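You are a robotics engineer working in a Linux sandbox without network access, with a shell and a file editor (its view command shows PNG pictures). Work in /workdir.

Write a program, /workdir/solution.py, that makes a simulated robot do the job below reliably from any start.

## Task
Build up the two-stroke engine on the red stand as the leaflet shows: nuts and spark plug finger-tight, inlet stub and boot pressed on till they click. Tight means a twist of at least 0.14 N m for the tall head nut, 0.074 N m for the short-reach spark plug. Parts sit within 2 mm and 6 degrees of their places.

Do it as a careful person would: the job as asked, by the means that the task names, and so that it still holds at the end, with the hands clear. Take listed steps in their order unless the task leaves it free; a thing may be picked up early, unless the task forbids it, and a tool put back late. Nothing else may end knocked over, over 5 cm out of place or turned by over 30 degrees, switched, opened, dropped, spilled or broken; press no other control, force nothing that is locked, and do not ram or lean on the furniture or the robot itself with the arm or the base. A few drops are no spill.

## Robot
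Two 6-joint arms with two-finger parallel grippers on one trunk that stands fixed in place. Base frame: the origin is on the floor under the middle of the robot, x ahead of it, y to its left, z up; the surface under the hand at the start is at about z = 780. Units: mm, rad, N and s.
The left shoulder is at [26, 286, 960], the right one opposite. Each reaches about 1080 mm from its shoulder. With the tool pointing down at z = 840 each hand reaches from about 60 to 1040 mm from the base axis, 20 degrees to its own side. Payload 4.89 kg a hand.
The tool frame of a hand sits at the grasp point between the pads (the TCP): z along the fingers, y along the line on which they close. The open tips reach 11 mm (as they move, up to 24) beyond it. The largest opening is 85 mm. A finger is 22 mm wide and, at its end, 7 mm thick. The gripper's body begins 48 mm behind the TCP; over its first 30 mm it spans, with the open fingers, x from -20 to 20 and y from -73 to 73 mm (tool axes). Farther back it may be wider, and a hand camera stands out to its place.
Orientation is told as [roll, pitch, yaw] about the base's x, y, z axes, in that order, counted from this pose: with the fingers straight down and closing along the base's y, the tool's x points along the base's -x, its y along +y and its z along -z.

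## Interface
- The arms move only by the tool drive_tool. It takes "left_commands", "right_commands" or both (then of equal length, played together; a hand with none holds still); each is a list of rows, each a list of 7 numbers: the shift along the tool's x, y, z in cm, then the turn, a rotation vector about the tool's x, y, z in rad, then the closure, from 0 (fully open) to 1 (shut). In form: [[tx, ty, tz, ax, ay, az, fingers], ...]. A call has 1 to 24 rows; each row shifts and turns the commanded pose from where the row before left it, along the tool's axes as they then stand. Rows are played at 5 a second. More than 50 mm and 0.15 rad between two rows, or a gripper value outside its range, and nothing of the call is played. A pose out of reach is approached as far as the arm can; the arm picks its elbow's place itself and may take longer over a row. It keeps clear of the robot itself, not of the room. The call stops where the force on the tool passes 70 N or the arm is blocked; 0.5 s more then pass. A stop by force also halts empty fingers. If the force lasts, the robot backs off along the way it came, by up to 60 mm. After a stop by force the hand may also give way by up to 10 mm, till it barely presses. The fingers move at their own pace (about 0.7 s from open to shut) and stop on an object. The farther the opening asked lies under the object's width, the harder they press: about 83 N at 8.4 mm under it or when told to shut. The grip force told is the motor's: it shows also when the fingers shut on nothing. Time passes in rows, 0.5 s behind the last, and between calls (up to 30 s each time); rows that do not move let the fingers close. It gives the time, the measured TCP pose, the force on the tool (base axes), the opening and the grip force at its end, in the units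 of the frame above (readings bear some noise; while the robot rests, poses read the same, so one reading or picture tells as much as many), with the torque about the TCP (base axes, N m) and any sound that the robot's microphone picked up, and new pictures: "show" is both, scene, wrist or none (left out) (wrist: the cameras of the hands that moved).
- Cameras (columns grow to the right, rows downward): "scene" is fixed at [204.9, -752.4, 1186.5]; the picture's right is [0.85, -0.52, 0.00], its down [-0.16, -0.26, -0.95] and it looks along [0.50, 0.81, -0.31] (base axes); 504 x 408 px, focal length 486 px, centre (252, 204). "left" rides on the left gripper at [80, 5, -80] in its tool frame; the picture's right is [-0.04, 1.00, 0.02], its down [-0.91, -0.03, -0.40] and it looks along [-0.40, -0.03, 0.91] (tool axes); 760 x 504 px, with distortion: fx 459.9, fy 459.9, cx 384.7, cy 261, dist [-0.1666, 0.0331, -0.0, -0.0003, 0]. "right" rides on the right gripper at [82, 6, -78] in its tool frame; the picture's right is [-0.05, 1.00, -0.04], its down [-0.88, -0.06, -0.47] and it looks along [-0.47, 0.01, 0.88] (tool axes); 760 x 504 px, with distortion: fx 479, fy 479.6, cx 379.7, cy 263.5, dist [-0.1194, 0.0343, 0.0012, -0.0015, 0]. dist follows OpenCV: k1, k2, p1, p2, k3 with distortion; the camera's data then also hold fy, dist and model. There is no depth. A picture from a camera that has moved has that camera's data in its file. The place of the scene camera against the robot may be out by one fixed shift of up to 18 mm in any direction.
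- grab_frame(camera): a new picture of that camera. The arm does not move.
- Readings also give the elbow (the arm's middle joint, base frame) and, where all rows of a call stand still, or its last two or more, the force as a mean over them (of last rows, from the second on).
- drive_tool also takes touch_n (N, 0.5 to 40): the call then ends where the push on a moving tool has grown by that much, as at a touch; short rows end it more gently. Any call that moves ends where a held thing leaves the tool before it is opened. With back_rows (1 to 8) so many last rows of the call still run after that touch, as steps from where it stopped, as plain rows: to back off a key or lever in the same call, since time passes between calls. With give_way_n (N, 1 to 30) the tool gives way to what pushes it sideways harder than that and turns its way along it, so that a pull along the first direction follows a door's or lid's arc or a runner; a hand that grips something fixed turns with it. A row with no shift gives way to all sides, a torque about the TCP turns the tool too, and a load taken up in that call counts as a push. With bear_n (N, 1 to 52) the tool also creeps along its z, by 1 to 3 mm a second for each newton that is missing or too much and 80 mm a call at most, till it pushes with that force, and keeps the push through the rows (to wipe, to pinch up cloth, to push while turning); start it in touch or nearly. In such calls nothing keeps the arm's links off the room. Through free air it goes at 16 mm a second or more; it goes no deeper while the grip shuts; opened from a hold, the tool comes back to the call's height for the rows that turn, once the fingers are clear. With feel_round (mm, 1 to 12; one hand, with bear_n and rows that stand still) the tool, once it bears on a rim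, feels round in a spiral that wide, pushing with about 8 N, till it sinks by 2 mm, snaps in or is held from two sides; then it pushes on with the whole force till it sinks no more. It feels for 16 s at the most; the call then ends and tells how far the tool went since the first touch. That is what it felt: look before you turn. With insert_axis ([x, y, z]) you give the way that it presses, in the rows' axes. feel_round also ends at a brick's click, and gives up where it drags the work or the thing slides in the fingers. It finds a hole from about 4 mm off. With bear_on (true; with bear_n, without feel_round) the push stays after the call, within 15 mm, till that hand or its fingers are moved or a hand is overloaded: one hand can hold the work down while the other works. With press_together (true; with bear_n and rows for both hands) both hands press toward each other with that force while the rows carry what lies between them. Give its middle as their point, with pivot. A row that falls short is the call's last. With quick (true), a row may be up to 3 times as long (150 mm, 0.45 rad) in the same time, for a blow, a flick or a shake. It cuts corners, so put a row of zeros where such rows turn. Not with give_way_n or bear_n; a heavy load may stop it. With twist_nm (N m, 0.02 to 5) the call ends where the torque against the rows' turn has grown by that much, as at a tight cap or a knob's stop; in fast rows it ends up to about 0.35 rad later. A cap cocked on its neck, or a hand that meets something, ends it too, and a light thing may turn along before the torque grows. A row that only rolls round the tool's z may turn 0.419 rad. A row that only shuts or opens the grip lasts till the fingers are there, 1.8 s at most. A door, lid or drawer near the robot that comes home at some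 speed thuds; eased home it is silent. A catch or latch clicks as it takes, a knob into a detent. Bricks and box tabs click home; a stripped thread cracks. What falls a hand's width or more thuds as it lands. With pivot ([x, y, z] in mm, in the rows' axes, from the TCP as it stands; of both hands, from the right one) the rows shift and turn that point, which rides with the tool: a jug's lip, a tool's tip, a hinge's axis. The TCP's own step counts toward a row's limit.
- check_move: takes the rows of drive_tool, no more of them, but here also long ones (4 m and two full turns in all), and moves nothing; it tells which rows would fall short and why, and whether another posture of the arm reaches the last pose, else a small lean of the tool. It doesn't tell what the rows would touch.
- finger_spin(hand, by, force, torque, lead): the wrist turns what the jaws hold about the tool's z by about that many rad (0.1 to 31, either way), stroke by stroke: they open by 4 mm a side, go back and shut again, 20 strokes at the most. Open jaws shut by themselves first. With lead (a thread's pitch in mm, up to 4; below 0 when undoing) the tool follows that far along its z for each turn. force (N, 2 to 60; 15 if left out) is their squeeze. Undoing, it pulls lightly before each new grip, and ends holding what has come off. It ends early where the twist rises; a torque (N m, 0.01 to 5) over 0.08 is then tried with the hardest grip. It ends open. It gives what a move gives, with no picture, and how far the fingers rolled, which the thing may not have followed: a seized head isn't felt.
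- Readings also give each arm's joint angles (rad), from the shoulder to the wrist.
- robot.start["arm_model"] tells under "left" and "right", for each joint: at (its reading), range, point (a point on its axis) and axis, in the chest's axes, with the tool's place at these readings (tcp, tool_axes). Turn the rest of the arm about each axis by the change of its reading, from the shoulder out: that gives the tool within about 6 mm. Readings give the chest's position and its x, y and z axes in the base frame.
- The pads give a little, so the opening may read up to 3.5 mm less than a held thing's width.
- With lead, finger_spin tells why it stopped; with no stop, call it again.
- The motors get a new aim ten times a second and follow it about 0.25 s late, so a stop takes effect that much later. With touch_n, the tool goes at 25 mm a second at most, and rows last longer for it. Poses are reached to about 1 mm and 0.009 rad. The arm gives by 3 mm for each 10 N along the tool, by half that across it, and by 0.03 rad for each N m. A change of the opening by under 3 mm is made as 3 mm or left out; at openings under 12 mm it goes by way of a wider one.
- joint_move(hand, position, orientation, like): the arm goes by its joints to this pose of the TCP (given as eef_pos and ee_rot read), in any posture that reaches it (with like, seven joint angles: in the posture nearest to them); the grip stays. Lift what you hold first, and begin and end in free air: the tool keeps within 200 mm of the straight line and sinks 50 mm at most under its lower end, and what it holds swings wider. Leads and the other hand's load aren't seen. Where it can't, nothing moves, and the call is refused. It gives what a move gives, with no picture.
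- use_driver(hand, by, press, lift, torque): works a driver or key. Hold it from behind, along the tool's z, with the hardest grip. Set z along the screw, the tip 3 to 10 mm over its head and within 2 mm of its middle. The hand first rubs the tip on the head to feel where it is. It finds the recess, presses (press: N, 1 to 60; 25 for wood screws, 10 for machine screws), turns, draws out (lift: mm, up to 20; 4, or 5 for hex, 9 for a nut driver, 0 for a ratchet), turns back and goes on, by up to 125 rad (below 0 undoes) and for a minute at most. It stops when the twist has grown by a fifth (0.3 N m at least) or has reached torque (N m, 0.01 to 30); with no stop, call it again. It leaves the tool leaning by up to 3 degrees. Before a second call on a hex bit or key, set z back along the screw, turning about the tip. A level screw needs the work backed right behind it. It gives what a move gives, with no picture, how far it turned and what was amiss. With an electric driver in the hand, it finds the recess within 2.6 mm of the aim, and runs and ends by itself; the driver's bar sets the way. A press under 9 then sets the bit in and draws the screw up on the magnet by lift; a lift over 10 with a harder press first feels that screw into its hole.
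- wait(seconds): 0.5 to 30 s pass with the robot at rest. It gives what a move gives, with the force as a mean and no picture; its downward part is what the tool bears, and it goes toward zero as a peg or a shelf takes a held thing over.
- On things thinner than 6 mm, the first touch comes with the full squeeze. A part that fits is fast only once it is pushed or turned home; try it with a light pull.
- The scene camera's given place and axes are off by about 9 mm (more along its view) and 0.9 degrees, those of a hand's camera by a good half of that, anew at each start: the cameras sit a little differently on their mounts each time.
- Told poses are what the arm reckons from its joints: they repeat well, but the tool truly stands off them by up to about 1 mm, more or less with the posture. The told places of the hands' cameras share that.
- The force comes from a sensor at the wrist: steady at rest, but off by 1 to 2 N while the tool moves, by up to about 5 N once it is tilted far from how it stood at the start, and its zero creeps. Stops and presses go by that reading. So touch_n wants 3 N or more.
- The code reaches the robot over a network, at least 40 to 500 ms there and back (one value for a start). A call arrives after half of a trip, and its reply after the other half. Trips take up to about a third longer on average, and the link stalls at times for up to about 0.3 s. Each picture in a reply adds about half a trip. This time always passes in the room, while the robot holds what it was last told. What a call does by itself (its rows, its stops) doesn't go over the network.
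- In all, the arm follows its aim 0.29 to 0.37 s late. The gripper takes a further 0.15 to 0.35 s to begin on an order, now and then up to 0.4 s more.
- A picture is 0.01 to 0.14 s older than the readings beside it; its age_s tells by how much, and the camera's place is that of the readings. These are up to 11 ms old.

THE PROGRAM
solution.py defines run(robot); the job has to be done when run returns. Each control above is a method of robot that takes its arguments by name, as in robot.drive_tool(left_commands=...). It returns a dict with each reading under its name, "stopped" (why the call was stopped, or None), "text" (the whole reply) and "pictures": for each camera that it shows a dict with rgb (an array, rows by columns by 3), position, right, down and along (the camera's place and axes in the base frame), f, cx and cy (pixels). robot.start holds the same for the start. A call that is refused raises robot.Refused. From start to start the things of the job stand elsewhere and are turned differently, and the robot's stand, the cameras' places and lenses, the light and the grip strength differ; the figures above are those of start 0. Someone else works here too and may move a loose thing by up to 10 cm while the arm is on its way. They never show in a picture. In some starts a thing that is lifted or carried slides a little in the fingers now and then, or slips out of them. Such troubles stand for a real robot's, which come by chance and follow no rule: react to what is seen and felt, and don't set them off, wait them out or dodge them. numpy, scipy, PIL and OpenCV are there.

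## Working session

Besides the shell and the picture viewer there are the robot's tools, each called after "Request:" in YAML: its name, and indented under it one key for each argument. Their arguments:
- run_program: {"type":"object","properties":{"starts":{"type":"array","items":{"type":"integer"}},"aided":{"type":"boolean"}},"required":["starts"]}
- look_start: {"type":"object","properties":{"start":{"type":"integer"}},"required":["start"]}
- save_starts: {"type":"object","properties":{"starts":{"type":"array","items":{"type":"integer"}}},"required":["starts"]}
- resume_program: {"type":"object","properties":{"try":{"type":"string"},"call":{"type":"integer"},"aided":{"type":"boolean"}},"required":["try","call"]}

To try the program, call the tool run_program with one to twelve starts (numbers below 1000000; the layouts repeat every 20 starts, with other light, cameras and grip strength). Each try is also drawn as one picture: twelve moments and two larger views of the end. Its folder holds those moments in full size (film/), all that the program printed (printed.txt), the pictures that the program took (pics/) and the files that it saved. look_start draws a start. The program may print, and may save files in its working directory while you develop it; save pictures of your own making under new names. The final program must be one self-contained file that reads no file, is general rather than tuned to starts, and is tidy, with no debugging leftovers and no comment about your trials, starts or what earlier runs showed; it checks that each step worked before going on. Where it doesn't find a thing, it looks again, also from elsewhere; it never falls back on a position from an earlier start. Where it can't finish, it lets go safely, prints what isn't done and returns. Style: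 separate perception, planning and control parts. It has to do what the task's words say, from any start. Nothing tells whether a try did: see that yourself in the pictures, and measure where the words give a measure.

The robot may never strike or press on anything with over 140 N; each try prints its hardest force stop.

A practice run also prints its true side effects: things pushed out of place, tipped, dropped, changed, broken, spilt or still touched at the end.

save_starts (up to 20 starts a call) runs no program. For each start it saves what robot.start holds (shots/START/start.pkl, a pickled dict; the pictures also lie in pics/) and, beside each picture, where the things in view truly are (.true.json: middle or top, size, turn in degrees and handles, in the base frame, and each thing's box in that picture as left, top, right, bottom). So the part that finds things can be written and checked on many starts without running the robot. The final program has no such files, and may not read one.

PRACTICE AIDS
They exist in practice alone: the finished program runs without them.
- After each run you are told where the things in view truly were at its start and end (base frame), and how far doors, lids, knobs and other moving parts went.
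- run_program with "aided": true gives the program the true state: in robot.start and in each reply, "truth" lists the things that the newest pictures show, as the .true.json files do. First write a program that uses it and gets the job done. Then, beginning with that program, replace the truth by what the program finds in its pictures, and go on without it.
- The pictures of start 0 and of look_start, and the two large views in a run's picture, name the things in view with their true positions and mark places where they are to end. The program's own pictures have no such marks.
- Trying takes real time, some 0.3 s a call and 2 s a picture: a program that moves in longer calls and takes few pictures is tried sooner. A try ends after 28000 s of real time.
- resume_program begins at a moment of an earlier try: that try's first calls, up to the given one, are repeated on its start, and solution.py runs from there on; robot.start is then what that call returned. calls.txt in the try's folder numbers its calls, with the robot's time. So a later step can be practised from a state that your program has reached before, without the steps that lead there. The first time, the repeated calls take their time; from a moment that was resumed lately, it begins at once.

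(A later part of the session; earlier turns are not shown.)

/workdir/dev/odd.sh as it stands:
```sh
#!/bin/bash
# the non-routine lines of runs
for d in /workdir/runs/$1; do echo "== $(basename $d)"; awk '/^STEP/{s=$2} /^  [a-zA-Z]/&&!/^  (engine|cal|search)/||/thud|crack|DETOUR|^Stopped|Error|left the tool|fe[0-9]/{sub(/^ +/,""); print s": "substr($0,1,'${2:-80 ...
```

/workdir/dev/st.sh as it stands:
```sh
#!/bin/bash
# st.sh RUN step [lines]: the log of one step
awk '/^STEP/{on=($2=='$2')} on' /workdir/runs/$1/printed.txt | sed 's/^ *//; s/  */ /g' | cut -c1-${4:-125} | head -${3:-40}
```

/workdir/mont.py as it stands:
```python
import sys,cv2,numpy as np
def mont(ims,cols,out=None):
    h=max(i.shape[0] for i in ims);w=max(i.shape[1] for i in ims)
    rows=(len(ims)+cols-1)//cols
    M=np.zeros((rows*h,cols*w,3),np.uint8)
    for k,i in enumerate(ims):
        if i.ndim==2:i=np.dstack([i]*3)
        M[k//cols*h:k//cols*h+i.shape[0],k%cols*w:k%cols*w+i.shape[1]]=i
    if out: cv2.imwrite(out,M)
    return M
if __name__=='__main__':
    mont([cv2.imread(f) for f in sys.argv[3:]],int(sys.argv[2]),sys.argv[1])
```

Request:
run_program:
  starts: [12,17]
  aided: true

```text
start 12: the program ran to its end; ended at 1885 s after 883 calls; force stops 0; side effects: none; picture: runs/023_start12/film.png
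truly, at the start (base frame, mm): reed valve block middle [687.0, -346.0, 809.0], turned 112.0 degrees; green base gasket middle [616.0, 198.0, 806.0], turned -90.0 degrees; finned cylinder barrel middle [800.0, 169.0, 828.0], turned -134.0 degrees; copper head gasket middle [614.0, 318.0, 805.0], turned 101.0 degrees; cylinder head middle [754.0, 303.0, 812.0], turned 105.0 degrees; hollow dowel middle [563.0, -209.0, 797.0], turned 110.0 degrees; head washer middle [590.0, -202.0, 800.0], turned -86.0 degrees; hollow dowel middle [639.0, -272.0, 797.0], turned -112.0 degrees; head washer middle [593.0, -243.0, 800.0], turned 107.0 degrees; head washer middle [596.0, -285.0, 800.0], turned 106.0 degrees; head washer middle [599.0, -326.0, 800.0], turned -88.0 degrees; rubber inlet stub middle [775.0, -371.0, 805.0], turned -118.0 degrees; tall head nut middle [804.0, -284.0, 796.0], turned 171.0 degrees; tall head nut middle [737.0, -262.0, 796.0], turned 24.0 degrees; tall head nut middle [666.0, -153.0, 788.0], turned -56.0 degrees; tall head nut middle [779.0, -286.0, 796.0], turned -51.0 degrees
truly, at the end (base frame, mm): reed valve block middle [827.0, -61.0, 853.0], turned -32.0 degrees; finned cylinder barrel middle [764.0, -29.0, 895.0], turned -31.0 degrees; cylinder head middle [768.0, -24.0, 945.0], turned 148.0 degrees; head washer middle [731.0, -33.0, 951.0], turned 161.0 degrees; rubber inlet stub middle [827.0, -61.0, 877.0], turned -135.0 degrees; tall head nut middle [776.0, -60.0, 961.0], turned -62.0 degrees; tall head nut middle [758.0, 13.0, 961.0], turned -113.0 degrees; tall head nut middle [731.0, -32.0, 961.0], turned -112.0 degrees; tall head nut middle [803.0, -15.0, 961.0], turned -10.0 degrees; short-reach spark plug middle [768.0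, -24.0, 963.0], turned 84.0 degrees; spark plug boot middle [768.0, -24.0, 988.0], turned -112.0 degrees
 1.6 0.9] Tz-0.09 w15.3/3 STOP 
    plan seat [ 740. -431.  792.] 0.0/0.0 a1.07 h33 p4 s0 open 8.0 fall 0.0
    again #130 0.84 [0.92 1.71 0.  ] 0 deg
      1830 to4 d[ -0.6  -0.1 -19.5] F[-0.4 -0.1  1. ] Tz0.05 w26.7/0  
    hand #131 0.34 [-5.84 -0.04 10.89] [ 1.2 -2.   0.4] w14.1/5
    hand #132 0.27 [0.18 0.01 0.19] [0.7 2.4 0.3] w14.1/5
    follow 0.45 [-0.02  0.16 -0.  ] -0.00
      1846 to4.5 d[ 0.  -0.1 -7.7] F[ 2.8  2.5 -0.5] Tz-0.23 w19.2/47  
      1848 to4.5 d[ -0.4  -0.2 -18.2] F[2.2 2.6 0.1] Tz-0.28 w19.2/47  
    lower aim [0.1  0.12] left -1.6 meets 22.1 fall 0.0
      1861 to5 d[ -1.3  -0.3 -28.2] F[0.7 0.5 1.3] Tz0.02 w0.0/59 STOP 
      1863 be20 d[ 0.1  0.2 -0.3] F[ 0.  -0.1 20.3] Tz0.03 w0.0/63  
      1865 be38 d[-0.1  0.  -0.2] F[-1.5 -0.9 37.8] Tz0.03 w0.0/63  
      1867 be52 d[-0.4 -0.7 -1. ] F[-2.1 -1.2 50.9] Tz0.03 w0.0/63  heard: snap
    follow 0.51 [ 0.16 -0.03 -0.  ] -0.06
    seat #134 0.65 [ 0.04  0.01 -0.11] y-0.8 t0.2
boot: on
                                                                                                                                                                                                                                                                                                                                                                                                                                                                                                                                                                                                                                                                                                                                                                                                                                                                                                                                                                                                                                                                                                                                                                                                                                                                                                                                                                     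                                                                                                                                                                                       
END real 5972 step 17

start 17: the program ran to its end; ended at 931 s after 579 calls; force stops 0; side effects: none; picture: runs/023_start17/film.png
truly, at the start (base frame, mm): reed valve block middle [741.0, -315.0, 804.0], turned 79.0 degrees; green base gasket middle [670.0, 124.0, 797.0], turned -100.0 degrees; finned cylinder barrel middle [793.0, 103.0, 822.0], turned -133.0 degrees; copper head gasket middle [692.0, 237.0, 797.0], turned -129.0 degrees; cylinder head middle [814.0, 216.0, 805.0], turned -100.0 degrees; hollow dowel middle [705.0, -485.0, 789.0], turned -14.0 degrees; head washer middle [565.0, -269.0, 792.0], turned 60.0 degrees; hollow dowel middle [526.0, -445.0, 789.0], turned -49.0 degrees; head washer middle [556.0, -313.0, 792.0], turned -82.0 degrees; head washer middle [548.0, -357.0, 792.0], turned 69.0 degrees; head washer middle [539.0, -402.0, 792.0], turned 67.0 degrees; rubber inlet stub middle [595.0, -452.0, 798.0], turned 161.0 degrees; tall head nut middle [667.0, -398.0, 789.0], turned 31.0 degrees; tall head nut middle [634.0, -470.0, 789.0], turned 147.0 degrees; tall head nut middle [519.0, -384.0, 789.0], turned -69.0 degrees; tall head nut middle [678.0, -430.0, 789.0], turned 44.0 degrees
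truly, at the end (base frame, mm): reed valve block middle [784.0, -168.0, 849.0], turned 106.0 degrees; green base gasket middle [669.0, 125.0, 797.0], turned -100.0 degrees; finned cylinder barrel middle [793.0, 103.0, 822.0], turned -133.0 degrees; copper head gasket middle [692.0, 237.0, 797.0], turned -129.0 degrees; cylinder head middle [814.0, 216.0, 805.0], turned -100.0 degrees; hollow dowel middle [798.0, -115.0, 869.0], turned 73.0 degrees; head washer middle [565.0, -269.0, 792.0], turned 60.0 degrees; hollow dowel middle [728.0, -76.0, 869.0], turned -47.0 degrees; head washer middle [556.0, -313.0, 792.0], turned -82.0 degrees; head washer middle [548.0, -357.0, 792.0], turned 69.0 degrees; head washer middle [539.0, -402.0, 792.0], turned 67.0 degrees; rubber inlet stub middle [784.0, -168.0, 875.0], turned -87.0 degrees; tall head nut middle [669.0, -401.0, 789.0], turned -52.0 degrees; tall head nut middle [631.0, -473.0, 789.0], turned -132.0 degrees; tall head nut middle [513.0, -386.0, 788.0], turned -154.0 degrees; tall head nut middle [681.0, -432.0, 789.0], turned -40.0 degrees
 0 deg
      638 to4 d[ 0.   0.4 -8.8] F[-0.3  0.6  0.8] Tz0.00 w85.1/0  
  the fingers get no light hold
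    follow 0.72 [-0.12 -0.13  0.  ] 0.04
    seat #54 0.17 [ 0.81 -0.78  4.73] y-0.7 t0.6
    plan seat [669. 123. 798.] 10.2/6.0 a0.00 h0 p0 s0 open 7.7 fall 6.2
    again #55 0.76 [-0.1  0.3  0. ] 0 deg
      735 to4 d[ 0.5  0.4 -7.6] F[0.  0.1 0.6] Tz-0.01 w85.1/0  
  the fingers get no light hold
    follow 0.71 [-0.03  0.04  0.  ] 0.07
    seat #57 0.18 [-1.29  0.02 13.93] y-0.1 t0.1
    plan seat [669. 123. 798.] 10.5/6.0 a0.00 h0 p3.2 s0 open 7.7 fall 9.4
    again #58 0.72 [-0.38  0.46  0.  ] 0 deg
      833 to4 d[-0.6  0.6 -8.3] F[-0.4  0.3 -0.2] Tz0.00 w85.1/0  
  the fingers get no light hold
    follow 0.72 [0.   0.06 0.  ] -0.10
    seat #60 0.18 [ 0.82 -0.88  4.68] y-0.6 t0.6
Stopped: the base gasket does not get onto its seat. Not done: base gasket, barrel, head gasket, head, washer, washer, washer, washer, nut, nut, nut, nut, spark plug, boot.
                                                                                                                                                                                                                                                                                                                                                                                                                                                                                                                                                                                                                                                                                                                                                                                                                                                                                                                                                                                                                                                                                                                                                                                                                                                                                                                                                                                                                                                                                                                                                            
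END real 1131 step 4
```

```bash
cd /workdir; dev/odd.sh '023_*' 110 40; dev/st.sh 023_start17 4 30; head -12 runs/023_start17/printed.txt | cut -c1-160; grep -n "" runs/023_start17/calls.txt | sed -n '150,175p' | cut -c1-200
```

```text
== 023_start12
      2 : exhaust 0 46 lead -5 [-134.0]
: exhaust 1 -134 lead 5 [-134.0]
: exhaust 2 -134 lead 17 [-134.0]
: exhaust 3 -134 lead 47 [-134.0]
1: 234  d[ 0.   0.  -0.3] F[0.7 0.1 0.8] Tz-0.01 w26.7/20 the held thing left the tool; the commanded pose is now
7: 560  d[ -0.5  -0.6 141.1] F[ 0.3  0.2 -0.6] Tz-0.01 w9.9/0 the held thing left the tool; the commanded pose is
7: stopped in row 5 (left hand): the held thing left the tool; the commanded pose is now the measured one
12: the nut has moved
12: plan DETOUR nut [ 666. -154.  788.] 4.7/1.9 a2.07 h7 p1 s0 open 8.0 fall 0.0
13: plan DETOUR nut [ 778. -286.  796.] 5.0/2.3 a1.57 h10 p1.5 s-8 open 8.0 fall 0.0
15: plan DETOUR nut [ 737. -262.  796.] 3.7/1.0 a1.57 h10 p1.5 s0 open 8.0 fall 0.0
17: plan DETOUR boot [ 749. -148.  797.] 3.9/1.6 a1.57 h20 p3 s0 open 8.0 fall 0.0
17: the boot has moved
17: plan DETOUR boot [ 753. -146.  797.] 4.4/2.1 a2.07 h20 p3 s0 open 8.0 fall 0.0
== 023_start17
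      2 : exhaust 0 47 lead -5 [-133.0]
: exhaust 1 -133 lead 5 [-133.0]
: exhaust 2 -133 lead 20 [-133.0]
: exhaust 3 -133 lead 45 [-133.0]
1: 242  d[-0.1  0.1 27.7] F[-0.1  0.  -0.5] Tz-0.03 w19.6/0 the held thing left the tool; the commanded pose is n
      6 4: the fingers get no light hold
4: Stopped: the base gasket does not get onto its seat. Not done: base gasket, barrel, head gasket, head, washer,
STEP 4 base gasket t 334 call 149 real 390
plan seat [669. 123. 798.] 4.5/0.0 a0.00 h0 p3.2 s0 open 7.7 fall 9.4
again #43 0.76 [-0.22 -0.17 0. ] 0 deg
348 to4 d[-0.2 0.2 -7.9] F[0.3 0.4 0.3] Tz0.00 w85.1/0 
the fingers get no light hold
follow 0.73 [-0.7 -0.56 0. ] -0.09
seat #45 0.19 [ 0.59 -1.05 5.03] y-0.9 t0.7
plan seat [669. 123. 798.] 5.9/1.5 a0.00 h0 p3.2 s0 open 7.7 fall 9.4
again #46 0.74 [ 0.11 -0.05 0. ] 0 deg
446 to4 d[-0.6 -0.5 -7.8] F[-0.1 0.9 0.5] Tz0.00 w85.1/0 
the fingers get no light hold
follow 0.71 [ 0.2 -0.07 0. ] -0.02
seat #48 0.19 [0.02 0.02 2.59] y0.3 t1.2
plan seat [669. 123. 798.] 7.5/3.0 a0.00 h0 p3.2 s0 open 7.7 fall 9.4
again #49 0.80 [-0.16 -0.05 0. ] 0 deg
542 to4 d[ 0.1 0.2 -8.4] F[-0.2 0.8 0.7] Tz0.00 w85.1/0 
the fingers get no light hold
follow 0.71 [-0. 0.06 0. ] -0.05
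seat #51 0.19 [-0.07 0.08 2.67] y-0.3 t1.1
plan seat [669. 123. 798.] 9.0/4.5 a0.00 h0 p3.2 s0 open 7.7 fall 9.4
again #52 0.78 [0.06 0.11 0. ] 0 deg
638 to4 d[ 0. 0.4 -8.8] F[-0.3 0.6 0.8] Tz0.00 w85.1/0 
the fingers get no light hold
follow 0.72 [-0.12 -0.13 0. ] 0.04
seat #54 0.17 [ 0.81 -0.78 4.73] y-0.7 t0.6
plan seat [669. 123. 798.] 10.2/6.0 a0.00 h0 p0 s0 open 7.7 fall 6.2
again #55 0.76 [-0.1 0.3 0. ] 0 deg
735 to4 d[ 0.5 0.4 -7.6] F[0. 0.1 0.6] Tz-0.01 w85.1/0 
the fingers get no light hold
follow 0.71 [-0.03 0.04 0. ] 0.07
  engine 0.80 [748.61 -99.98 780.  ] y-74.8 t0.0 s 1.0232
  cal 6 1166 0.14 [-0.63  5.41 17.55] [-3.53  2.97 -7.72]
  engine 0.78 [762.89 -95.59 773.05] y-74.2 t0.0 s 1.0163
  cal 11 1785 0.16 [-0.61  5.5  17.09] [-3.74  2.76 -7.59]
  engine 0.78 [762.93 -95.63 773.09] y-74.2 t0.0 s 1.0175
  search bo73 in76 wa84 do75 wa84 wa84 re75 wa83 nu59 sp56 nu56 nu54 do62 nu54
  cal 9 1913 0.21 [ 3.15 -1.38 -6.61] [-5.09 11.05 -2.67]
  search ba87 ba89 he67 he85
  exhaust 0 47 lead -5 [-133.0]
  exhaust 0 47 lead -5 [-133.0]
  exhaust 1 -133 lead 5 [-133.0]
  exhaust 2 -133 lead 20 [-133.0]
150:150 339.5 s drive_tool
151:151 344.2 s drive_tool
152:152 344.3 s grab_frame
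153:153 345.4 s drive_tool
154:154 346.3 s drive_tool
155:155 347.5 s drive_tool
156:156 348.6 s drive_tool
157:157 350.0 s drive_tool
158:158 351.4 s drive_tool
159:159 352.7 s drive_tool
160:160 353.9 s drive_tool
161:161 355.2 s drive_tool
162:162 356.4 s drive_tool
163:163 357.8 s drive_tool
164:164 359.1 s drive_tool
165:165 360.5 s drive_tool
166:166 361.8 s drive_tool
167:167 363.0 s drive_tool
168:168 364.4 s drive_tool
169:169 365.7 s drive_tool
170:170 367.1 s drive_tool
171:171 368.4 s drive_tool
172:172 369.8 s drive_tool
173:173 371.2 s drive_tool
174:174 372.3 s drive_tool
175:175 373.5 s drive_tool
```

```bash
cd /workdir; ls runs/023_start17/film runs/023_start17 | head -40; cd dev; cat sh.py; cat data.py; python3 sh.py 023_start17 43 46 full=1
```

```text
runs/023_start17:
calls.txt
film
film.png
log.pkl
pics
printed.txt
solution.py

runs/023_start17/film:
00_0s.png
01_29s.png
02_91s.png
03_153s.png
04_192s.png
05_242s.png
06_306s.png
07_383s.png
08_472s.png
09_615s.png
10_758s.png
11_931s.png
# sh.py RUN i j k ... [half=130 k=2 cols=5 raw=1 full=1]: crops of logged pictures with the fits drawn -> v/a.png
from data import *
o=dict(half=130,k=2,cols=5,raw=0,full=0,gain=1); ims=[]
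for a in sys.argv[1:]:
    if '=' in a: o[a.split('=')[0]]=eval(a.split('=')[1])
for a in sys.argv[1:]:
    if '=' in a: continue
    if 'start' in a: G=loadrun(a); nm=a.split('start')[1]; continue
    v=G(int(a)); it=[(k,p) for t,k,p,s in v.fits if k!='engine']
    c=np.mean([p(KINDS[k].middle) for k,p in it],0) if it else v.pose([0,0,150])
    im=overlay(v,[] if o['raw'] else it,o['k'],None if o['full'] else o['half'],centre=c,gain=o['gain'])
    ims.append(label(im,'s%s #%s '%(nm,a)+' '.join('%s %.2f'%(t,s) for t,k,p,s in v.fits[:2] if k!='engine')))
while len(ims)%min(o['cols'],len(ims)): ims.append(ims[0]*0)
cv2.imwrite('/workdir/v/a.png',np.vstack([np.hstack(ims[i:i+o['cols']]) for i in range(0,len(ims),o['cols'])]))
import glob,pickle,sys,os,time,json
sys.path.insert(0,'/workdir')
from mont import mont
for f in sorted(glob.glob('/workdir/src/*.py')): exec(compile(open(f).read(),f,'exec'))
KINDS={k.name:k for k in list(globals().values()) if isinstance(k,Kind)}; SHAPES={n:k.shape for n,k in KINDS.items()}
np.set_printoptions(precision=2,suppress=True,linewidth=170)
def survey(s):
    d=[x for x in glob.glob(f'/workdir/runs/00[567]_start{s}')][0]
    L=pickle.load(open(d+'/log.pkl','rb')); fs=sorted(glob.glob(d+'/pics/*.png'))[3:]
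    M={'left':Mount(),'right':Mount()}; out=[]
    for e,f in zip(L['log'],fs):
        assert e['side'] in f
        v=View(dict(e['cam'],rgb=cv2.imread(f)[:,:,::-1]),M[e['side']]); v.tag=e['tag']; v.side=e['side']; v.read=e['read']; v.target=e['target']
        v.tool=Pose(np.array(e['read'][v.side+'_eef_pos']),Rotation.from_euler('xyz',e['read'][v.side+'_ee_rot']).as_matrix()@FINGERS_DOWN)
        if 'mask_hand' in globals(): mask_hand(v,v.tool,85)
        out.append(v)
    cf=f'/workdir/dev/cal/{s}.pkl'
    if os.path.exists(cf):
        for k,(p,R) in pickle.load(open(cf,'rb')).items(): M[k].error=Pose(p,R)
    return out,L['truth']
def scale_of(T):
    nom={'finn':(84,97,79),'gree':(76,76),'cyli':(84,84,24),'reed':(40,46,40),'rubb':(31,31,32)}
    a=np.array([(x,n) for t in T for x,n in zip(t.get('size',()),nom.get(t['name'][:4],()))]); return a[:,0]@a[:,1]/(a[:,1]@a[:,1])
def rect(v,pose,z,x0,x1,y0,y1,k=4,grid=10):
    X,Y=np.meshgrid(np.arange(x0,x1,1/k),np.arange(y1,y0,-1/k))
    im=sample(v.rgb,v.project(pose(np.dstack([X,Y,X*0+z]))),cv2.INTER_CUBIC,cv2.BORDER_CONSTANT)[:,:,::-1].copy()
    for x in range(-300,300,grid):
        for y in range(-300,300,grid): cv2.circle(im,(int((x-x0)*k),int((y1-y)*k)),2 if x==0 or y==0 else 1,(0,255,0) if x*y else (255,0,0),-1)
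    return im
def tpose(T,name,i=0):
    t=[t for t in T if t['name'].startswith(name)][i]
    return Pose(np.array([*t['centre'][:2],t['foot_top_z'][0]]),turn_z(np.radians(t['yaw'])),scale_of(T))
def runview(f,mount):
    return View(dict(json.load(open(f+'.json')),rgb=cv2.imread(f+'.png')[:,:,::-1]),mount)
def overlay(v,items,k=2,half=None,covers=(),centre=None,gain=1):
    im=cv2.resize(v.rgb[:,:,::-1],None,fx=k,fy=k,interpolation=cv2.INTER_CUBIC); allp=[]
    if gain!=1: im=cv2.convertScaleAbs(im,alpha=gain)
    for sh,po in items:
        sh=SHAPES[sh] if isinstance(sh,str) else sh
        _,px,n=visible_edges(sh,po,v,covers); allp.append(v.project(po(sh.edges[:,0].mean(0))))
        if not len(px): continue
        o,c=edge_offsets(v,px,n,2.)
        for p,g in zip(px,c*np.exp(-.5*o*o/.81)): cv2.circle(im,tuple(np.round(((p+.5)*k-.5)*8).astype(int)),7,(0,255,0) if g>.4 else (255,0,255),-1,cv2.LINE_AA,3)
    if half:
        c=(np.mean(allp,0) if centre is None else v.project(centre))*k
        im=cv2.warpAffine(im,np.array([[1,0,round(half-c[0])],[0,1,round(half-c[1])]],float),(2*half,2*half))
    return im
def label(im,t,y=14):
    im=np.ascontiguousarray(im); cv2.putText(im,str(t),(3,y),0,.45,(0,0,0),3); cv2.putText(im,str(t),(3,y),0,.45,(255,255,255),1); return im
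def loadrun(d):
    d=glob.glob(f'/workdir/runs/{d}')[0]
    L=pickle.load(open(d+'/log.pkl','rb')); fs=[f for f in glob.glob(d+'/pics/*.png') if 'scene' not in f and '/000_' not in f]
    fs.sort(key=lambda f:int(os.path.basename(f).split('_')[0]))
    M={'left':Mount(),'right':Mount()}
    for k,t in L['mounts'].items(): M[k].error=Pose(*t)
    def get(i):
        e,f=L['log'][i],fs[i]; assert e['side'] in f
        v=runview(f[:-4],M[e['side']]); v.side=e['side']; v.tool=Pose(*e['tool']); v.width=e['width']; v.e=e; v.file=f; v.i=i
        v.fits=[(t,k,Pose(*p),sc) for t,k,p,sc in e['fits']]
        mask_hand(v,v.tool,v.width); return v
    get.L=L; get.n=len(L['log']); get.dir=d
    return get
def benchof(get,k):
    R=get.L['states'][k]; b=Bench(Pose(*R['engine'])); b.fitted={STEPS[i]:Pose(*p) for i,p in R['fitted']}
    b.boards={KINDS[n]:Thing(KINDS[n],Pose(*p)) for n,p in R['boards']}; b.loose=[Thing(KINDS[n],Pose(*p),.6) for n,p in R['loose']]; return b
```

View /workdir/v/a.png

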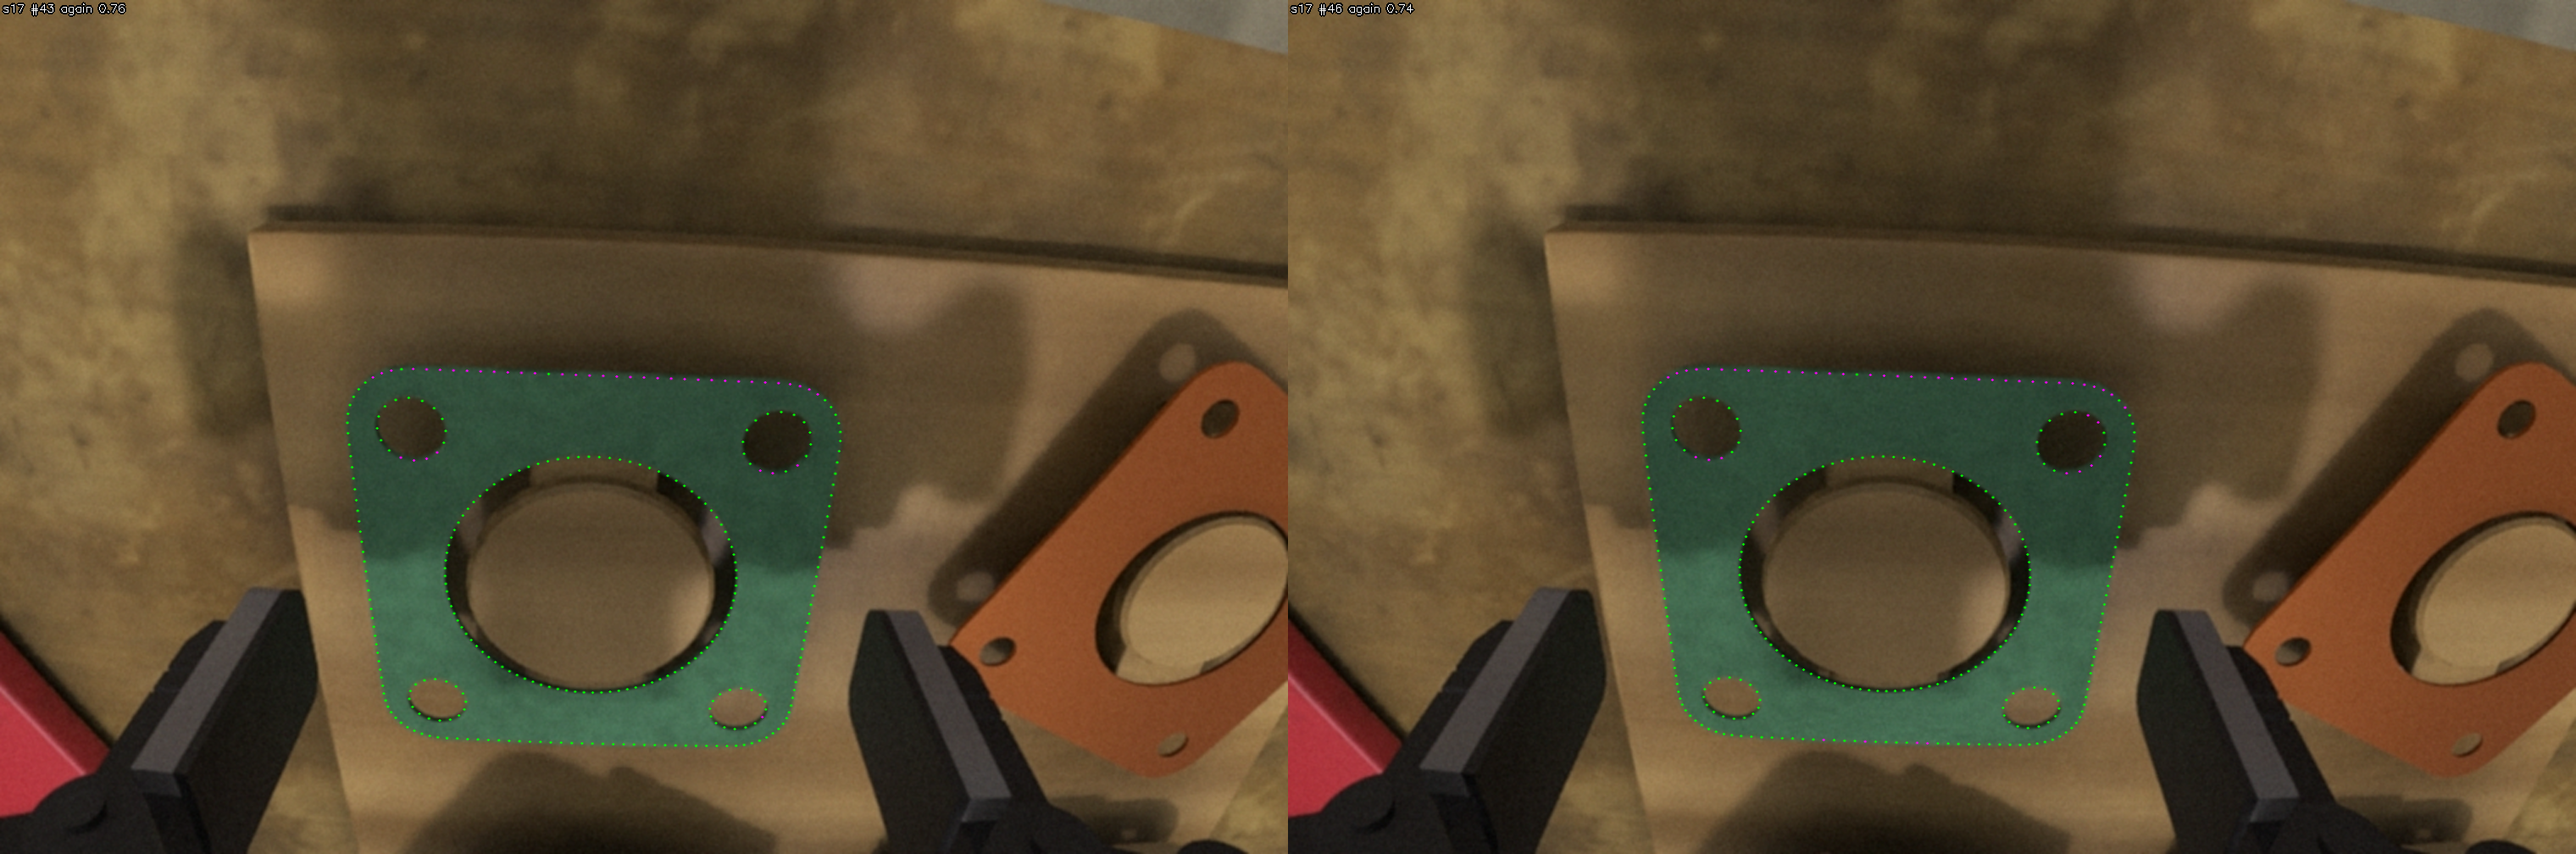

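```bash
cd /workdir; grep -H "light w" runs/02[0-3]_*/printed.txt | sed 's/printed.txt: *//; s/runs.//'; grep -A14 "def grip_lightly" runs/021_start0/solution.py; head -50 runs/017_start0/printed.txt | cut -c1-120
```

```text
020_start2/light w 81.4 asked 80.4 reads 81.2 f 2.8
021_start0/light w 71.9 asked 71.5 reads 71.5 f 2.5
021_start3/light w 71.6 asked 70.6 reads 71.6 f 3.3
021_start6/light w 71.5 asked 71.5 reads 71.5 f 1.5
021_start7/light w 74.3 asked 73.5 reads 73.9 f 3.4
021_start7/light w 74.3 asked 73.8 reads 73.9 f 3.4
021_start7/light w 74.3 asked 73.9 reads 74.2 f 2.6
021_start7/light w 74.3 asked 73.8 reads 74.2 f 1.5
021_start8/light w 81.1 asked 80.5 reads 80.8 f 3.0
023_start12/light w 71.9 asked 71.3 reads 71.7 f 2.9
    def grip_lightly(self, width):
        """Closes on a thing that buckles, a little further each time, till the pads just bear on it."""
        asked = width + 0.6
        for _ in range(30):
            self.grip(asked)
            if 1.2 < self.squeeze < 3.6:
                return
            asked += 0.25 if self.squeeze >= 3.6 else -0.2
            if asked < width - 3:
                break
            self.grip(asked + 5)
        raise Setback("the fingers get no light hold")

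    def tighten(self, pitch, torque):
        """Turns what is between the fingers till it resists with this torque. Returns whether it did."""
located base gasket [505.11 195.39 804.82] yaw -84.53 tilt 0.16 s 0.9450
   support 0.8036547462791909
  settle 0 [ 0.    0.19 -0.33] [ 2.69  3.28 -4.58]
  settle 1 [ 0.1   0.29 -0.53] [ 0.28 -2.99  3.41]
72.8 (73.3, 0.0) 73.3 0.1
72.4 (72.3, 0.1) 72.3 0.0
72.1 (72.3, 0.0) 72.3 0.1
71.8 (72.3, 0.0) 72.3 0.1
71.6 (72.3, 0.0) 72.3 0.0
71.4 (71.5, 3.2) 71.5 2.0
up 199.5 [504.8, 195.4, 856.7] [0.0, 0.002, 0.101] F [-0.4, 0.3, 0.0] T [-0.04, -0.05, -0.03] w 71.5 2.7 
  in hand [ 0.3  -0.58 11.98] -> [ 0.93 -0.02 12.03] [-0.01 -0.01  0.08] 0.6162116819378383
back 207.1 [505.2, 194.9, 856.3] [0.002, -0.004, 0.092] F [-0.5, 0.1, 0.2] T [-0.03, -0.06, -0.02] w 71.5 2.8 
  in hand [ 0.93 -0.02 12.03] -> [ 1.04 -0.18 12.27] [-0.01  0.08  0.01] 0.6151577137990646
  settle 2 [ 0.25 -0.43 -0.3 ] [-2.91  5.49  0.65]
71.82 72.3 0.1
71.67 72.0 1.9
71.52 72.0 0.0
71.37 72.0 0.1
71.22 72.0 0.0
71.07 71.5 6.6
70.92 71.5 1.2
70.77 71.5 7.2
70.62 71.5 8.1
70.47 71.5 7.7
70.32 71.5 8.5
70.17 71.5 23.7
70.02 71.5 24.0
69.87 71.5 24.7
69.72 71.5 24.5
   TRUE green base gasket [505.0, 196.0, 805.0] -85.0 0 [804.0, 806.0]
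```

```bash
cd /workdir; dev/st.sh 023_start12 1 22;  dev/st.sh 023_start12 4 20; dev/st.sh 023_start12 7 40
```

```text
STEP 1 inlet stub t 219 call 71 real 258
plan seat [ 775. -371. 805.] 0.1/0.0 a0.00 h17 p5 s0 open 8.0 fall 0.0
again #28 0.66 [-0.2 0.27 0. ] 0 deg
231 to4 d[ -0.2 -0.2 -21.4] F[0.4 0.3 1.3] Tz0.00 w37.2/0 STOP 
232 to4 d[0.2 0.4 0. ] F[0.3 0.3 1.2] Tz-0.01 w37.2/0 STOP 
234 d[ 0. 0. -0.3] F[0.7 0.1 0.8] Tz-0.01 w26.7/20 the held thing left the tool; the commanded pose is now the measured o 
hand #29 0.43 [0.49 0.01 0. ] [ 0. -0. 0.] w24.9/16
hand #30 0.66 [-0.27 0.24 -0. ] [ 0. 0. -0.3] w29.1/51
follow 0.75 [0.14 0.07 0. ] 0.06
249 to4.5 d[-0.3 0.1 -4.5] F[0.4 0.1 0. ] Tz0.01 w29.1/52 STOP 
251 be8 d[ 0.2 0. -7.1] F[-0.5 0. 9.9] Tz0.00 w29.1/52 
252 to4.5 d[0. 0.1 0. ] F[-0.6 0.3 10.1] Tz0.00 w29.1/51 
lower aim [ 0.42 -0.06] left -0.0 meets 9.2 fall 0.0
266 to5 d[ 1.5 -0.2 -8.2] F[ 0.9 -0.2 1.2] Tz-0.01 w18.9/0 STOP 
268 be20 d[ 1.2 -1.9 -6. ] F[ 0.8 -6.6 16.4] Tz0.07 w18.9/0 
270 be38 d[ 0.2 -0.4 -1.2] F[-0.4 -7.1 36.8] Tz0.00 w19.5/3 heard: snap
follow 0.59 [ 0.07 -0.03 0. ] 0.02
seat #32 0.66 [ 0.42 0.07 -0.19] y3.2 t0.5
inlet stub: on
STEP 4 base gasket t 375 call 153 real 451
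plan seat [615. 198. 806.] 1.4/0.0 a0.00 h0 p3.2 s0 open 8.0 fall 3.2
again #43 0.81 [0.34 0.24 0. ] 0 deg
392 to4 d[ 1.1 -0.7 -7.6] F[ 0.1 0.2 -0.2] Tz0.03 w80.4/0 
light w 71.9 asked 71.3 reads 71.7 f 2.9
hand #44 0.72 [0.62 0.14 0. ] [ 0. -0. -0.1] w71.7/2
hand #45 0.70 [-0.75 -0.1 -0. ] [-0. 0. 0.1] w71.7/3
follow 0.77 [ 0.37 -0.68 -0. ] -0.16
424 to4.5 d[ 0.3 -0.1 -8.8] F[-0.1 0. -0.3] Tz0.03 w71.7/3 
429 to4.5 d[ 0. -0.1 -82.1] F[0.1 0. 0. ] Tz0.01 w71.7/3 STOP 
lower aim [ 0.32 -0.04] left 6.0 meets 92.8 fall 3.4
follow 0.67 [ 0.14 0.26 -0. ] -0.10
seat #47 0.81 [-0.24 -0.17 0.81] y-0.5 t0.2
base gasket: on
STEP 7 head t 540 call 239 real 715
plan seat [754. 303. 812.] 0.7/0.1 a0.00 h17 p4 s0 open 8.0 fall 0.0
again #58 0.51 [ 0.33 -0.36 0. ] 0 deg
554 to4 d[ 0.1 -0.1 -12.7] F[ 0.3 0.3 -0.2] Tz0.02 w30.0/0 
hand #59 0.47 [-0.09 0.44 -0. ] [0. 0. 0.1] w21.9/73
560 d[ -0.5 -0.6 141.1] F[ 0.3 0.2 -0.6] Tz-0.01 w9.9/0 the held thing left the tool; the commanded pose is now the measured 
stopped in row 5 (left hand): the held thing left the tool; the commanded pose is now the measured one
follow 0.58 [-0.09 0.04 -0. ] -0.07
seat #61 0.00 [-0.36 -0.43 27.07] y0.2 t0.5
search he71
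plan seat [806. 308. 802.] 3.6/3.0 a0.00 h17 p4 s0 open 8.0 fall 0.0
again #66 0.52 [-0.18 -0.47 0. ] 0 deg
606 to4 d[ 0. -0.2 -20.4] F[0.5 0.2 0.5] Tz0.03 w30.0/0 
hand #67 0.47 [ 0.07 0.16 -0.04] [ 0. 0. -0.1] w21.9/72
hand #68 0.50 [-0.17 -0.38 0.09] [0. 0. 0.5] w21.9/73
follow 0.78 [-0.01 -0.17 -0. ] 0.03
620 to4.5 d[ 0.2 -0.3 -9.1] F[ 0.1 0.4 -1.8] Tz0.01 w21.9/73 
622 to4.5 d[ -0.6 -0.1 -22.1] F[ 0.8 0.2 -0.5] Tz0.01 w21.9/72 
lower aim [0.25 0.06] left -0.5 meets 28.0 fall 0.0
follow 0.50 [-0.23 0.04 -0. ] -0.05
seat #70 0.55 [-0.42 0.48 0.6 ] y0.1 t0.1
head: on
```

```bash
cd /workdir; grep ^STEP runs/023_start12/printed.txt | awk '{printf "%s:%s/%s ", $2, $(NF-4), $NF}'; echo; grep -h "left the tool" runs/02[0-3]_*/printed.txt | grep " d\[" | cut -c1-90; dev/st.sh 023_start17 1 14; dev/st.sh 023_start12 14 40
```

```text
0:165/201 1:219/258 2:283/339 3:332/395 4:375/451 5:445/550 6:495/633 7:540/715 8:633/861 9:678/1000 10:710/1082 11:746/1254 12:786/1378 13:1007/2392 14:1219/3191 15:1410/4148 16:1628/5075 17:1786/5746 
      153  d[-0.1  0.1 38.2] F[-0.3  0.4  0.1] Tz-0.02 w16.5/0 stopped in row 5 (right han
      231  d[ 14.  221.4  87.8] F[-0.4  0.  -0.3] Tz0.01 w28.4/0 stopped in row 19 (right 
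      304  d[-0.2 -0.6  6.7] F[ 0.  -0.1 -0.5] Tz0.00 w21.2/0 stopped in row 2 (right hand
      212  d[-0.4 -0.7 13.2] F[-0.3 -0.2 -0.1] Tz-0.03 w18.4/0 stopped in row 2 (right han
      236  d[-0.1 -0.3 12.4] F[-0.2 -0.8 -0.2] Tz-0.02 w18.7/0 the held thing left the too
      221  d[-1.   2.4  4.9] F[ 0.2 -0.8  0.3] Tz-0.03 w20.8/0 the held thing left the too
      532  d[ 62.5 281.3 179.7] F[ 0.6 -0.1 -0.4] Tz0.00 w8.4/1 the held thing left the to
      234  d[ 0.   0.  -0.3] F[0.7 0.1 0.8] Tz-0.01 w26.7/20 the held thing left the tool;
      560  d[ -0.5  -0.6 141.1] F[ 0.3  0.2 -0.6] Tz-0.01 w9.9/0 the held thing left the t
      242  d[-0.1  0.1 27.7] F[-0.1  0.  -0.5] Tz-0.03 w19.6/0 the held thing left the too
STEP 1 inlet stub t 192 call 68 real 227
plan seat [ 596. -451. 798.] 0.1/0.0 a0.00 h17 p5 s0 open 8.0 fall 0.0
again #28 0.64 [-0.36 -0.22 0. ] 0 deg
203 to4 d[ -0.9 -0.5 -23.4] F[ 0.1 -0.1 0.6] Tz0.01 w39.2/0 
hand #29 0.45 [ 0.23 -0.1 0. ] [-0. -0. 0.] w27.2/8
hand #30 0.64 [-0.25 -0.12 -0. ] [ 0. 0. -2.6] w31.6/30
follow 0.67 [ 0.21 -0.04 0. ] 0.02
221 to4.5 d[ 0.3 0. -9.5] F[0.4 0.3 0. ] Tz-0.01 w31.6/30 
222 to4.5 d[-0.2 -0.3 -3.3] F[0.6 0.5 1.2] Tz0.00 w31.6/30 
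lower aim [-0.55 0.34] left -0.2 meets 9.9 fall 0.0
235 to5 d[ -1.2 -0.4 -15.6] F[ 0.2 -0.4 1.6] Tz0.00 w20.4/0 STOP 
237 be20 d[ 0.3 0. -0.3] F[-4.2 -1.5 21. ] Tz0.04 w20.7/1 
239 be38 d[ 0.2 0. -0.2] F[-5.2 -0.7 37.8] Tz0.03 w21.3/3 
241 be52 d[-0.3 -0.2 -1.6] F[-9.1 -3.9 50.7] Tz0.08 w22.7/7 heard: snap
STEP 14 nut t 1219 call 574 real 3191
plan seat [ 804. -283. 796.] 0.7/0.7 a1.07 h10 p1.5 s0 open 8.0 fall 0.3
again #110 0.55 [ 0.42 0.94 -0.02] 1 deg
1233 to4 d[ 0.5 0.4 -13.7] F[1.1 0.2 3. ] Tz0.09 w21.6/0 
1235 to4 d[-0.3 0.1 -0.1] F[ 2.3 -0.4 5.5] Tz0.10 w21.3/0 
hand #111 0.58 [0.39 0.14 0.24] [-0.8 0. -0.4] w13.2/51
hand #112 0.63 [-0.02 0.13 -0.01] [0.7 0. 0.4] w13.2/51
follow 0.37 [ 0.02 -0.01 -0. ] 0.08
1255 to4.5 d[ 0.3 -0.3 -5.9] F[ 2.4 2. -0.1] Tz-0.16 w13.2/51 STOP 
lower aim [0.28 0.52] left 1.1 meets 4.4 fall 0.0
1272 to6 d[ -0.6 -0.6 -17.2] F[-0.1 0.4 1.2] Tz0.04 w19.5/0 
1279 tw0.12 d[-0.2 0.6 -0.9] F[-0.3 4. 2.9] Tz0.01 w11.1/37 
1293 tw0.12 d[-0.2 0.1 -0.7] F[0.1 0.5 0.2] Tz0.04 w11.1/36 
1305 tw0.12 d[ 0. 0. -1.1] F[0.2 0.2 0.2] Tz0.05 w11.7/36 
1317 tw0.12 d[ 0.1 0.3 -0.7] F[-0.1 0. 0.6] Tz0.04 w11.7/35 
1332 tw0.12 d[-0.2 0.2 -0.8] F[-0.9 1.1 3.5] Tz0.03 w11.7/36 
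1344 tw0.12 d[ 0. 0.5 -0.9] F[-0.1 0.8 0.4] Tz0.01 w11.7/37 
1359 tw0.12 d[-0.2 0.4 -0.8] F[-0.4 0.6 3.6] Tz0.02 w11.7/36 
1374 tw0.12 d[-0.3 0.1 -0.7] F[0.5 1.5 0.5] Tz0.03 w11.7/41 
1384 tw0.12 d[ 0. -0.2 -0.1] F[0.2 0.4 0.9] Tz-0.20 w11.1/40 STOP 
tighten True 0.262 
follow 0.52 [ 0.07 -0.31 -0. ] -0.10
seat #114 0.66 [-0.43 0.03 -0.1 ] y-2.2 t0.3
nut: on
```

```bash
cd /workdir; cat src/e_world.py src/f_room.py
```

```text
# =====================================================================================
# Perception: what is known of the bench
# =====================================================================================

def spot_engine(view, table_z):
    """The engine, roughly, in one picture from afar."""
    places = busiest(CRANKCASE, grid(view.on_level([view.centre], table_z)[0], 280, 9), [view], 0.5)
    guesses = sweep(CRANKCASE.shape, stances(CRANKCASE, 1.0), places, [view], 9, 6)
    return measure_engine(guesses, [view], 0)


def measure_engine(guesses, views, rise):
    doubt = leeway((9, 9, rise), (0, 0, 0.2), 0.05)
    poses = [fit(CRANKCASE.shape, guess, views, doubt, (), (12, 9, 6, 4, 3, 2, 2), np.zeros(3)) for guess in guesses]
    return best_of(rated(CRANKCASE, pose, views) for pose in poses)


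def find_engine(rough, views):
    """The engine's place and size, from calibrated views and a rough pose."""
    poses = [Pose(UP * z, rough.R, size) for size in (0.95, 1.0, 1.05) for z in range(-24, 25, 6)]
    return measure_engine(sweep(CRANKCASE.shape, poses, grid(rough.p, 48, 6), views, 6, 3), views, 9)


class Bench:
    """The engine with the parts put on it so far, the two boards, and the parts that still lie about."""

    def __init__(self, engine):
        self.engine = engine                    # its pose; the origin is on the table
        self.fitted = {}                        # for each step done, the part's pose in the engine's frame
        self.boards = {}
        self.loose = []
        self.doubted = []                       # things that a close look did not bear out

    def engine_shape(self):
        shape = Shape().join(CRANKCASE.shape)
        for step, pose in self.fitted.items():
            shape.join(step.kind.shape, pose)
        return shape

    def covers(self):
        return [(self.engine_shape(), self.engine)]

    def bodies(self, things):
        return self.covers() + [(thing.kind.shape, thing.pose) for thing in [*self.boards.values(), *things]]

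    def relief(self, centre, cell, *without):
        bodies = self.bodies(thing for thing in self.loose if thing not in without)
        known = np.vstack([[(0, -700, 0), (0, 700, 0)]] + [pose(shape.corners[0]) for shape, pose in bodies])
        return Relief(self.engine.p[2], bodies, centre, cell, known)

    def seat(self, step):
        """The pose in which the step's part belongs."""
        foot = np.array(step.seat, float)
        for done, pose in self.fitted.items():
            if done.kind is step.on:
                foot[:2] = pose(UP * (foot[2] + step.meets - pose.p[2]))[:2]
        return self.engine @ Pose(foot)

    def follow_engine(self, views, about, covers=(), shift=4.0):
        """Corrects the engine's pose by what the pictures show of it round a point. Returns how well it then fits."""
        about = self.engine.inverse()(about)
        shape = self.engine_shape().near(about, 110)
        doubt = leeway((shift, shift, 0.0), (0, 0, shift / 100))
        guesses, reaches = [self.engine], (4, 3, 2, 2)
        if shift > 1:
            middle = at_height(self.engine(about), self.engine.p[2] + 100)
            turned = [Pose(np.zeros(3), turn_z(yaw)) @ self.engine.shifted(-middle) for yaw in (-0.06, 0, 0.06)]
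            guesses, reaches = guesses + sweep(shape, turned, grid(middle, 21, 3), views, 3, 2), (9, 6, 4, 3, 2, 2)
        poses = [fit(shape, guess, views, doubt, covers, reaches, about) for guess in guesses]
        scores = [support(shape, pose, views, covers) for pose in poses]
        if max(scores) > 0.25:
            self.engine = poses[np.argmax(scores)]
        return max(scores)

    def on_seat(self, step, views):
        """The part that the pictures show on the step's seat, or on the way down to it."""
        kind, seat, covers = step.kind, self.seat(step), self.covers()
        doubt = leeway((1, 1, 3), (0.02, 0.02, 0.03 if kind.folds else 0.3))
        best = Thing(kind, seat)
        for z in np.arange(0, step.meets, 3):
            if z < 8 or best.sureness < 1:
                guesses = rolled(kind, seat @ Pose(UP * z))
                poses = [fit(kind.shape, guess, views, doubt, covers, (4, 3, 2, 2)) for guess in guesses]
                best = best_of([best] + [rated(kind, pose, views, covers) for pose in poses])
        return best

    def search(self, wanted, centre, reach, views):
        """Finds things that rest on the table, the tray or the engine, or across a low edge."""
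        covers = self.covers() + [(TRAY.shape, self.boards[TRAY].pose)]
        ground = Relief(self.engine.p[2], covers, centre, 2.0, cells=400)
        fitted = [Thing(step.kind, self.engine @ pose) for step, pose in self.fitted.items()]
        known = [*self.loose, *self.boards.values(), *fitted, Thing(CRANKCASE, self.engine)]
        known += [Thing(WASHER, self.seat(step)) for step in STEPS if step.kind is WASHER]   # bare seats look alike

        def places_for(kind):
            places = grid(at_height(centre, 0), reach, kind.step)
            for thing in known:
                if thing.kind is kind:
                    places = places[norm((places - thing.middle)[:, :2]) > 8]
            low, high = ground.heights(places, -6), ground.heights(places, 20)
            edge = (high - low > 4) & (high - low < 18)
            levels = np.r_[ground.heights(places), high[edge], (low + high)[edge] / 2]
            return np.vstack([places, places[edge], places[edge]]) + np.outer(levels, UP)

        found = find_things(wanted, places_for, views, self.engine.scale, known, covers, self.doubted)
        return [grounded(thing, ground.heights(thing.middle[None])[0], views, covers) for thing in found]

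    def find_tray(self, centre, views):
        places = grid(at_height(centre, self.engine.p[2]), 150, TRAY.step)
        guesses = sweep(TRAY.shape, stances(TRAY, self.engine.scale), places, views, TRAY.step, 8)
        level = dict(rise=0.0, tilt=0.0)
        return best_of(right_way_round(refine(TRAY, guess, views, **level), views, **level) for guess in guesses)

    def place_rack(self):
        """The rack lies under the two gaskets."""
        base, head = (next(thing.pose.p for thing in self.loose if thing.kind is kind) for kind in (BASE_GASKET, HEAD_GASKET))
        scale = self.engine.scale
        self.boards[RACK] = Thing(RACK, Pose(base - UP * RACK.height * scale, turn_z(heading(base - head)), scale))

    def free_spots(self, without, count):
        """Places on and beside the tray where a thing can be put down, each with how crowded it is."""
        tray = self.boards[TRAY].pose
        relief = self.relief(tray.p, 2.0, without)
        spots = tray(grid(np.array([40.0, 0.0, 0.0]), (140, 100), 10))
        spots[:, 2] = relief.heights(spots)
        spots = spots[(relief.heights(spots, 14) - relief.heights(spots, -14) < 0.5) & (spots[:, 2] < tray.p[2] + 11)]
        room = sum(relief.heights(spots, r) - relief.heights(spots, -min(r, 32)) < 0.5 for r in (20, 26, 32, 40, 50))
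        crowding, found = 0.4 * (5 - room) + norm(spots - without.middle) / 1000, []
        for k in np.argsort(crowding):
            if len(found) < count and all(norm(spots[k] - spot) > 35 for spot, _ in found):
                found.append((spots[k], crowding[k]))
        return found


# =====================================================================================
# Planning: room for the hand
# =====================================================================================

class Relief:
    """The heights of all that stands on the bench, on a square grid round a centre."""

    def __init__(self, table_z, bodies, centre, cell, known=None, cells=1200):
        self.cell, self.origin = cell, centre[:2] - cell * cells / 2
        heights = np.full((cells, cells), table_z, np.float32)
        for corners in sorted((pose(c) for shape, pose in bodies for c in shape.corners), key=lambda c: c[:, 2].max()):
            self._fill(heights, corners, corners[:, 2].max())
        if known is not None:
            # Away from the ground that has been looked over, tall things may stand.
            away = cv2.distanceTransform(self._fill(np.ones((cells, cells), np.uint8), known, 0), cv2.DIST_L2, 3)
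            heights = np.maximum(heights, np.float32(table_z) + np.clip(2 * (away * cell - 90), 0, 300))
        self._grown = {0: heights}

    def _fill(self, image, points, value):
        outline = np.round((points[:, :2] - self.origin) / self.cell * 16).astype(np.int32)
        return cv2.fillConvexPoly(image, cv2.convexHull(outline), float(value), shift=4)

    def heights(self, points, margin=0):
        """The height under each point, with every outline grown (or shrunk) by the margin."""
        if margin not in self._grown:
            size = 2 * round(abs(margin) / self.cell) + 1
            form = cv2.MORPH_ELLIPSE if size < 60 else cv2.MORPH_RECT
            reshape = cv2.dilate if margin > 0 else cv2.erode
            self._grown[margin] = reshape(self._grown[0], cv2.getStructuringElement(form, (size, size)))
        heights = self._grown[margin]
        columns, rows = np.clip(np.round((points[:, :2] - self.origin) / self.cell), 0, len(heights) - 1).astype(int).T
        return heights[rows, columns]

    def rise(self, points, margin=0):
        """How far the points would have to be raised to be clear."""
        return float(np.max(self.heights(points, margin) - points[:, 2]))


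def box_points(low, high, spacing):
    points = np.array(list(product(*(np.linspace(a, b, int((b - a) / spacing) + 2) for a, b in zip(low, high)))))
    return points[(np.isclose(points, low) | np.isclose(points, high)).any(1)]


@lru_cache(maxsize=None)
def hand_points(width):
    """Points on the gripper and its camera, in the tool's frame."""
    finger = np.vstack([box_points((-half, near, back), (half, far, tip), spacing)
                        for (half, near, far, back, tip), spacing in zip(finger_boxes(width), (2, 2.5, 4, 4))])
    bevel = np.abs(finger[:, 0]) + finger[:, 2] > tip_reach(width) + 9.4
    body = [np.c_[disc(78, sides=60), np.full(60, z)] for z in range(-80, -200, -8)]
    return np.vstack([finger[~bevel], finger[~bevel] * [1, -1, 1], *body, box_points((40, -22, -120), (66, 22, -92), 4),
                      box_points((64, -24, -115), (108, 28, -66), 4)])


def arm_points(linkage, pose, width):
    return np.vstack([pose(hand_points(round(width))), linkage.knuckles(pose)])


def route(linkage, relief, start, goal, width, carried):
    """Poses that lead up, across and down to the goal, well over all that stands in between."""
    level = 18 + max(pose.p[2] + relief.rise(np.vstack([arm_points(linkage, pose, width), pose(carried)]), 16)
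                     for pose in [start, *linkage.between(start, goal, 15.0)])
    return [pose.shifted(UP * max(0.0, level - pose.p[2])) for pose in (start, goal)] + [goal]


def viewpoints(linkage, relief, camera, target, distance, angles):
    """Free tool poses that turn the camera on the target, one for each pair of a yaw and a lean that can be had."""
    outward = heading(target - linkage.base)
    for yaw, lean in angles:
        R = tool_axes(outward + yaw, lean)
        for factor in (1.0, 1.12, 1.25, 1.4):
            pose = Pose(target - R @ camera(unit([0, -0.12, 1]) * distance * factor), R)
            if linkage.reaches(pose) and relief.rise(arm_points(linkage, pose, OPEN), 16) < -10:
                yield pose
                break
```

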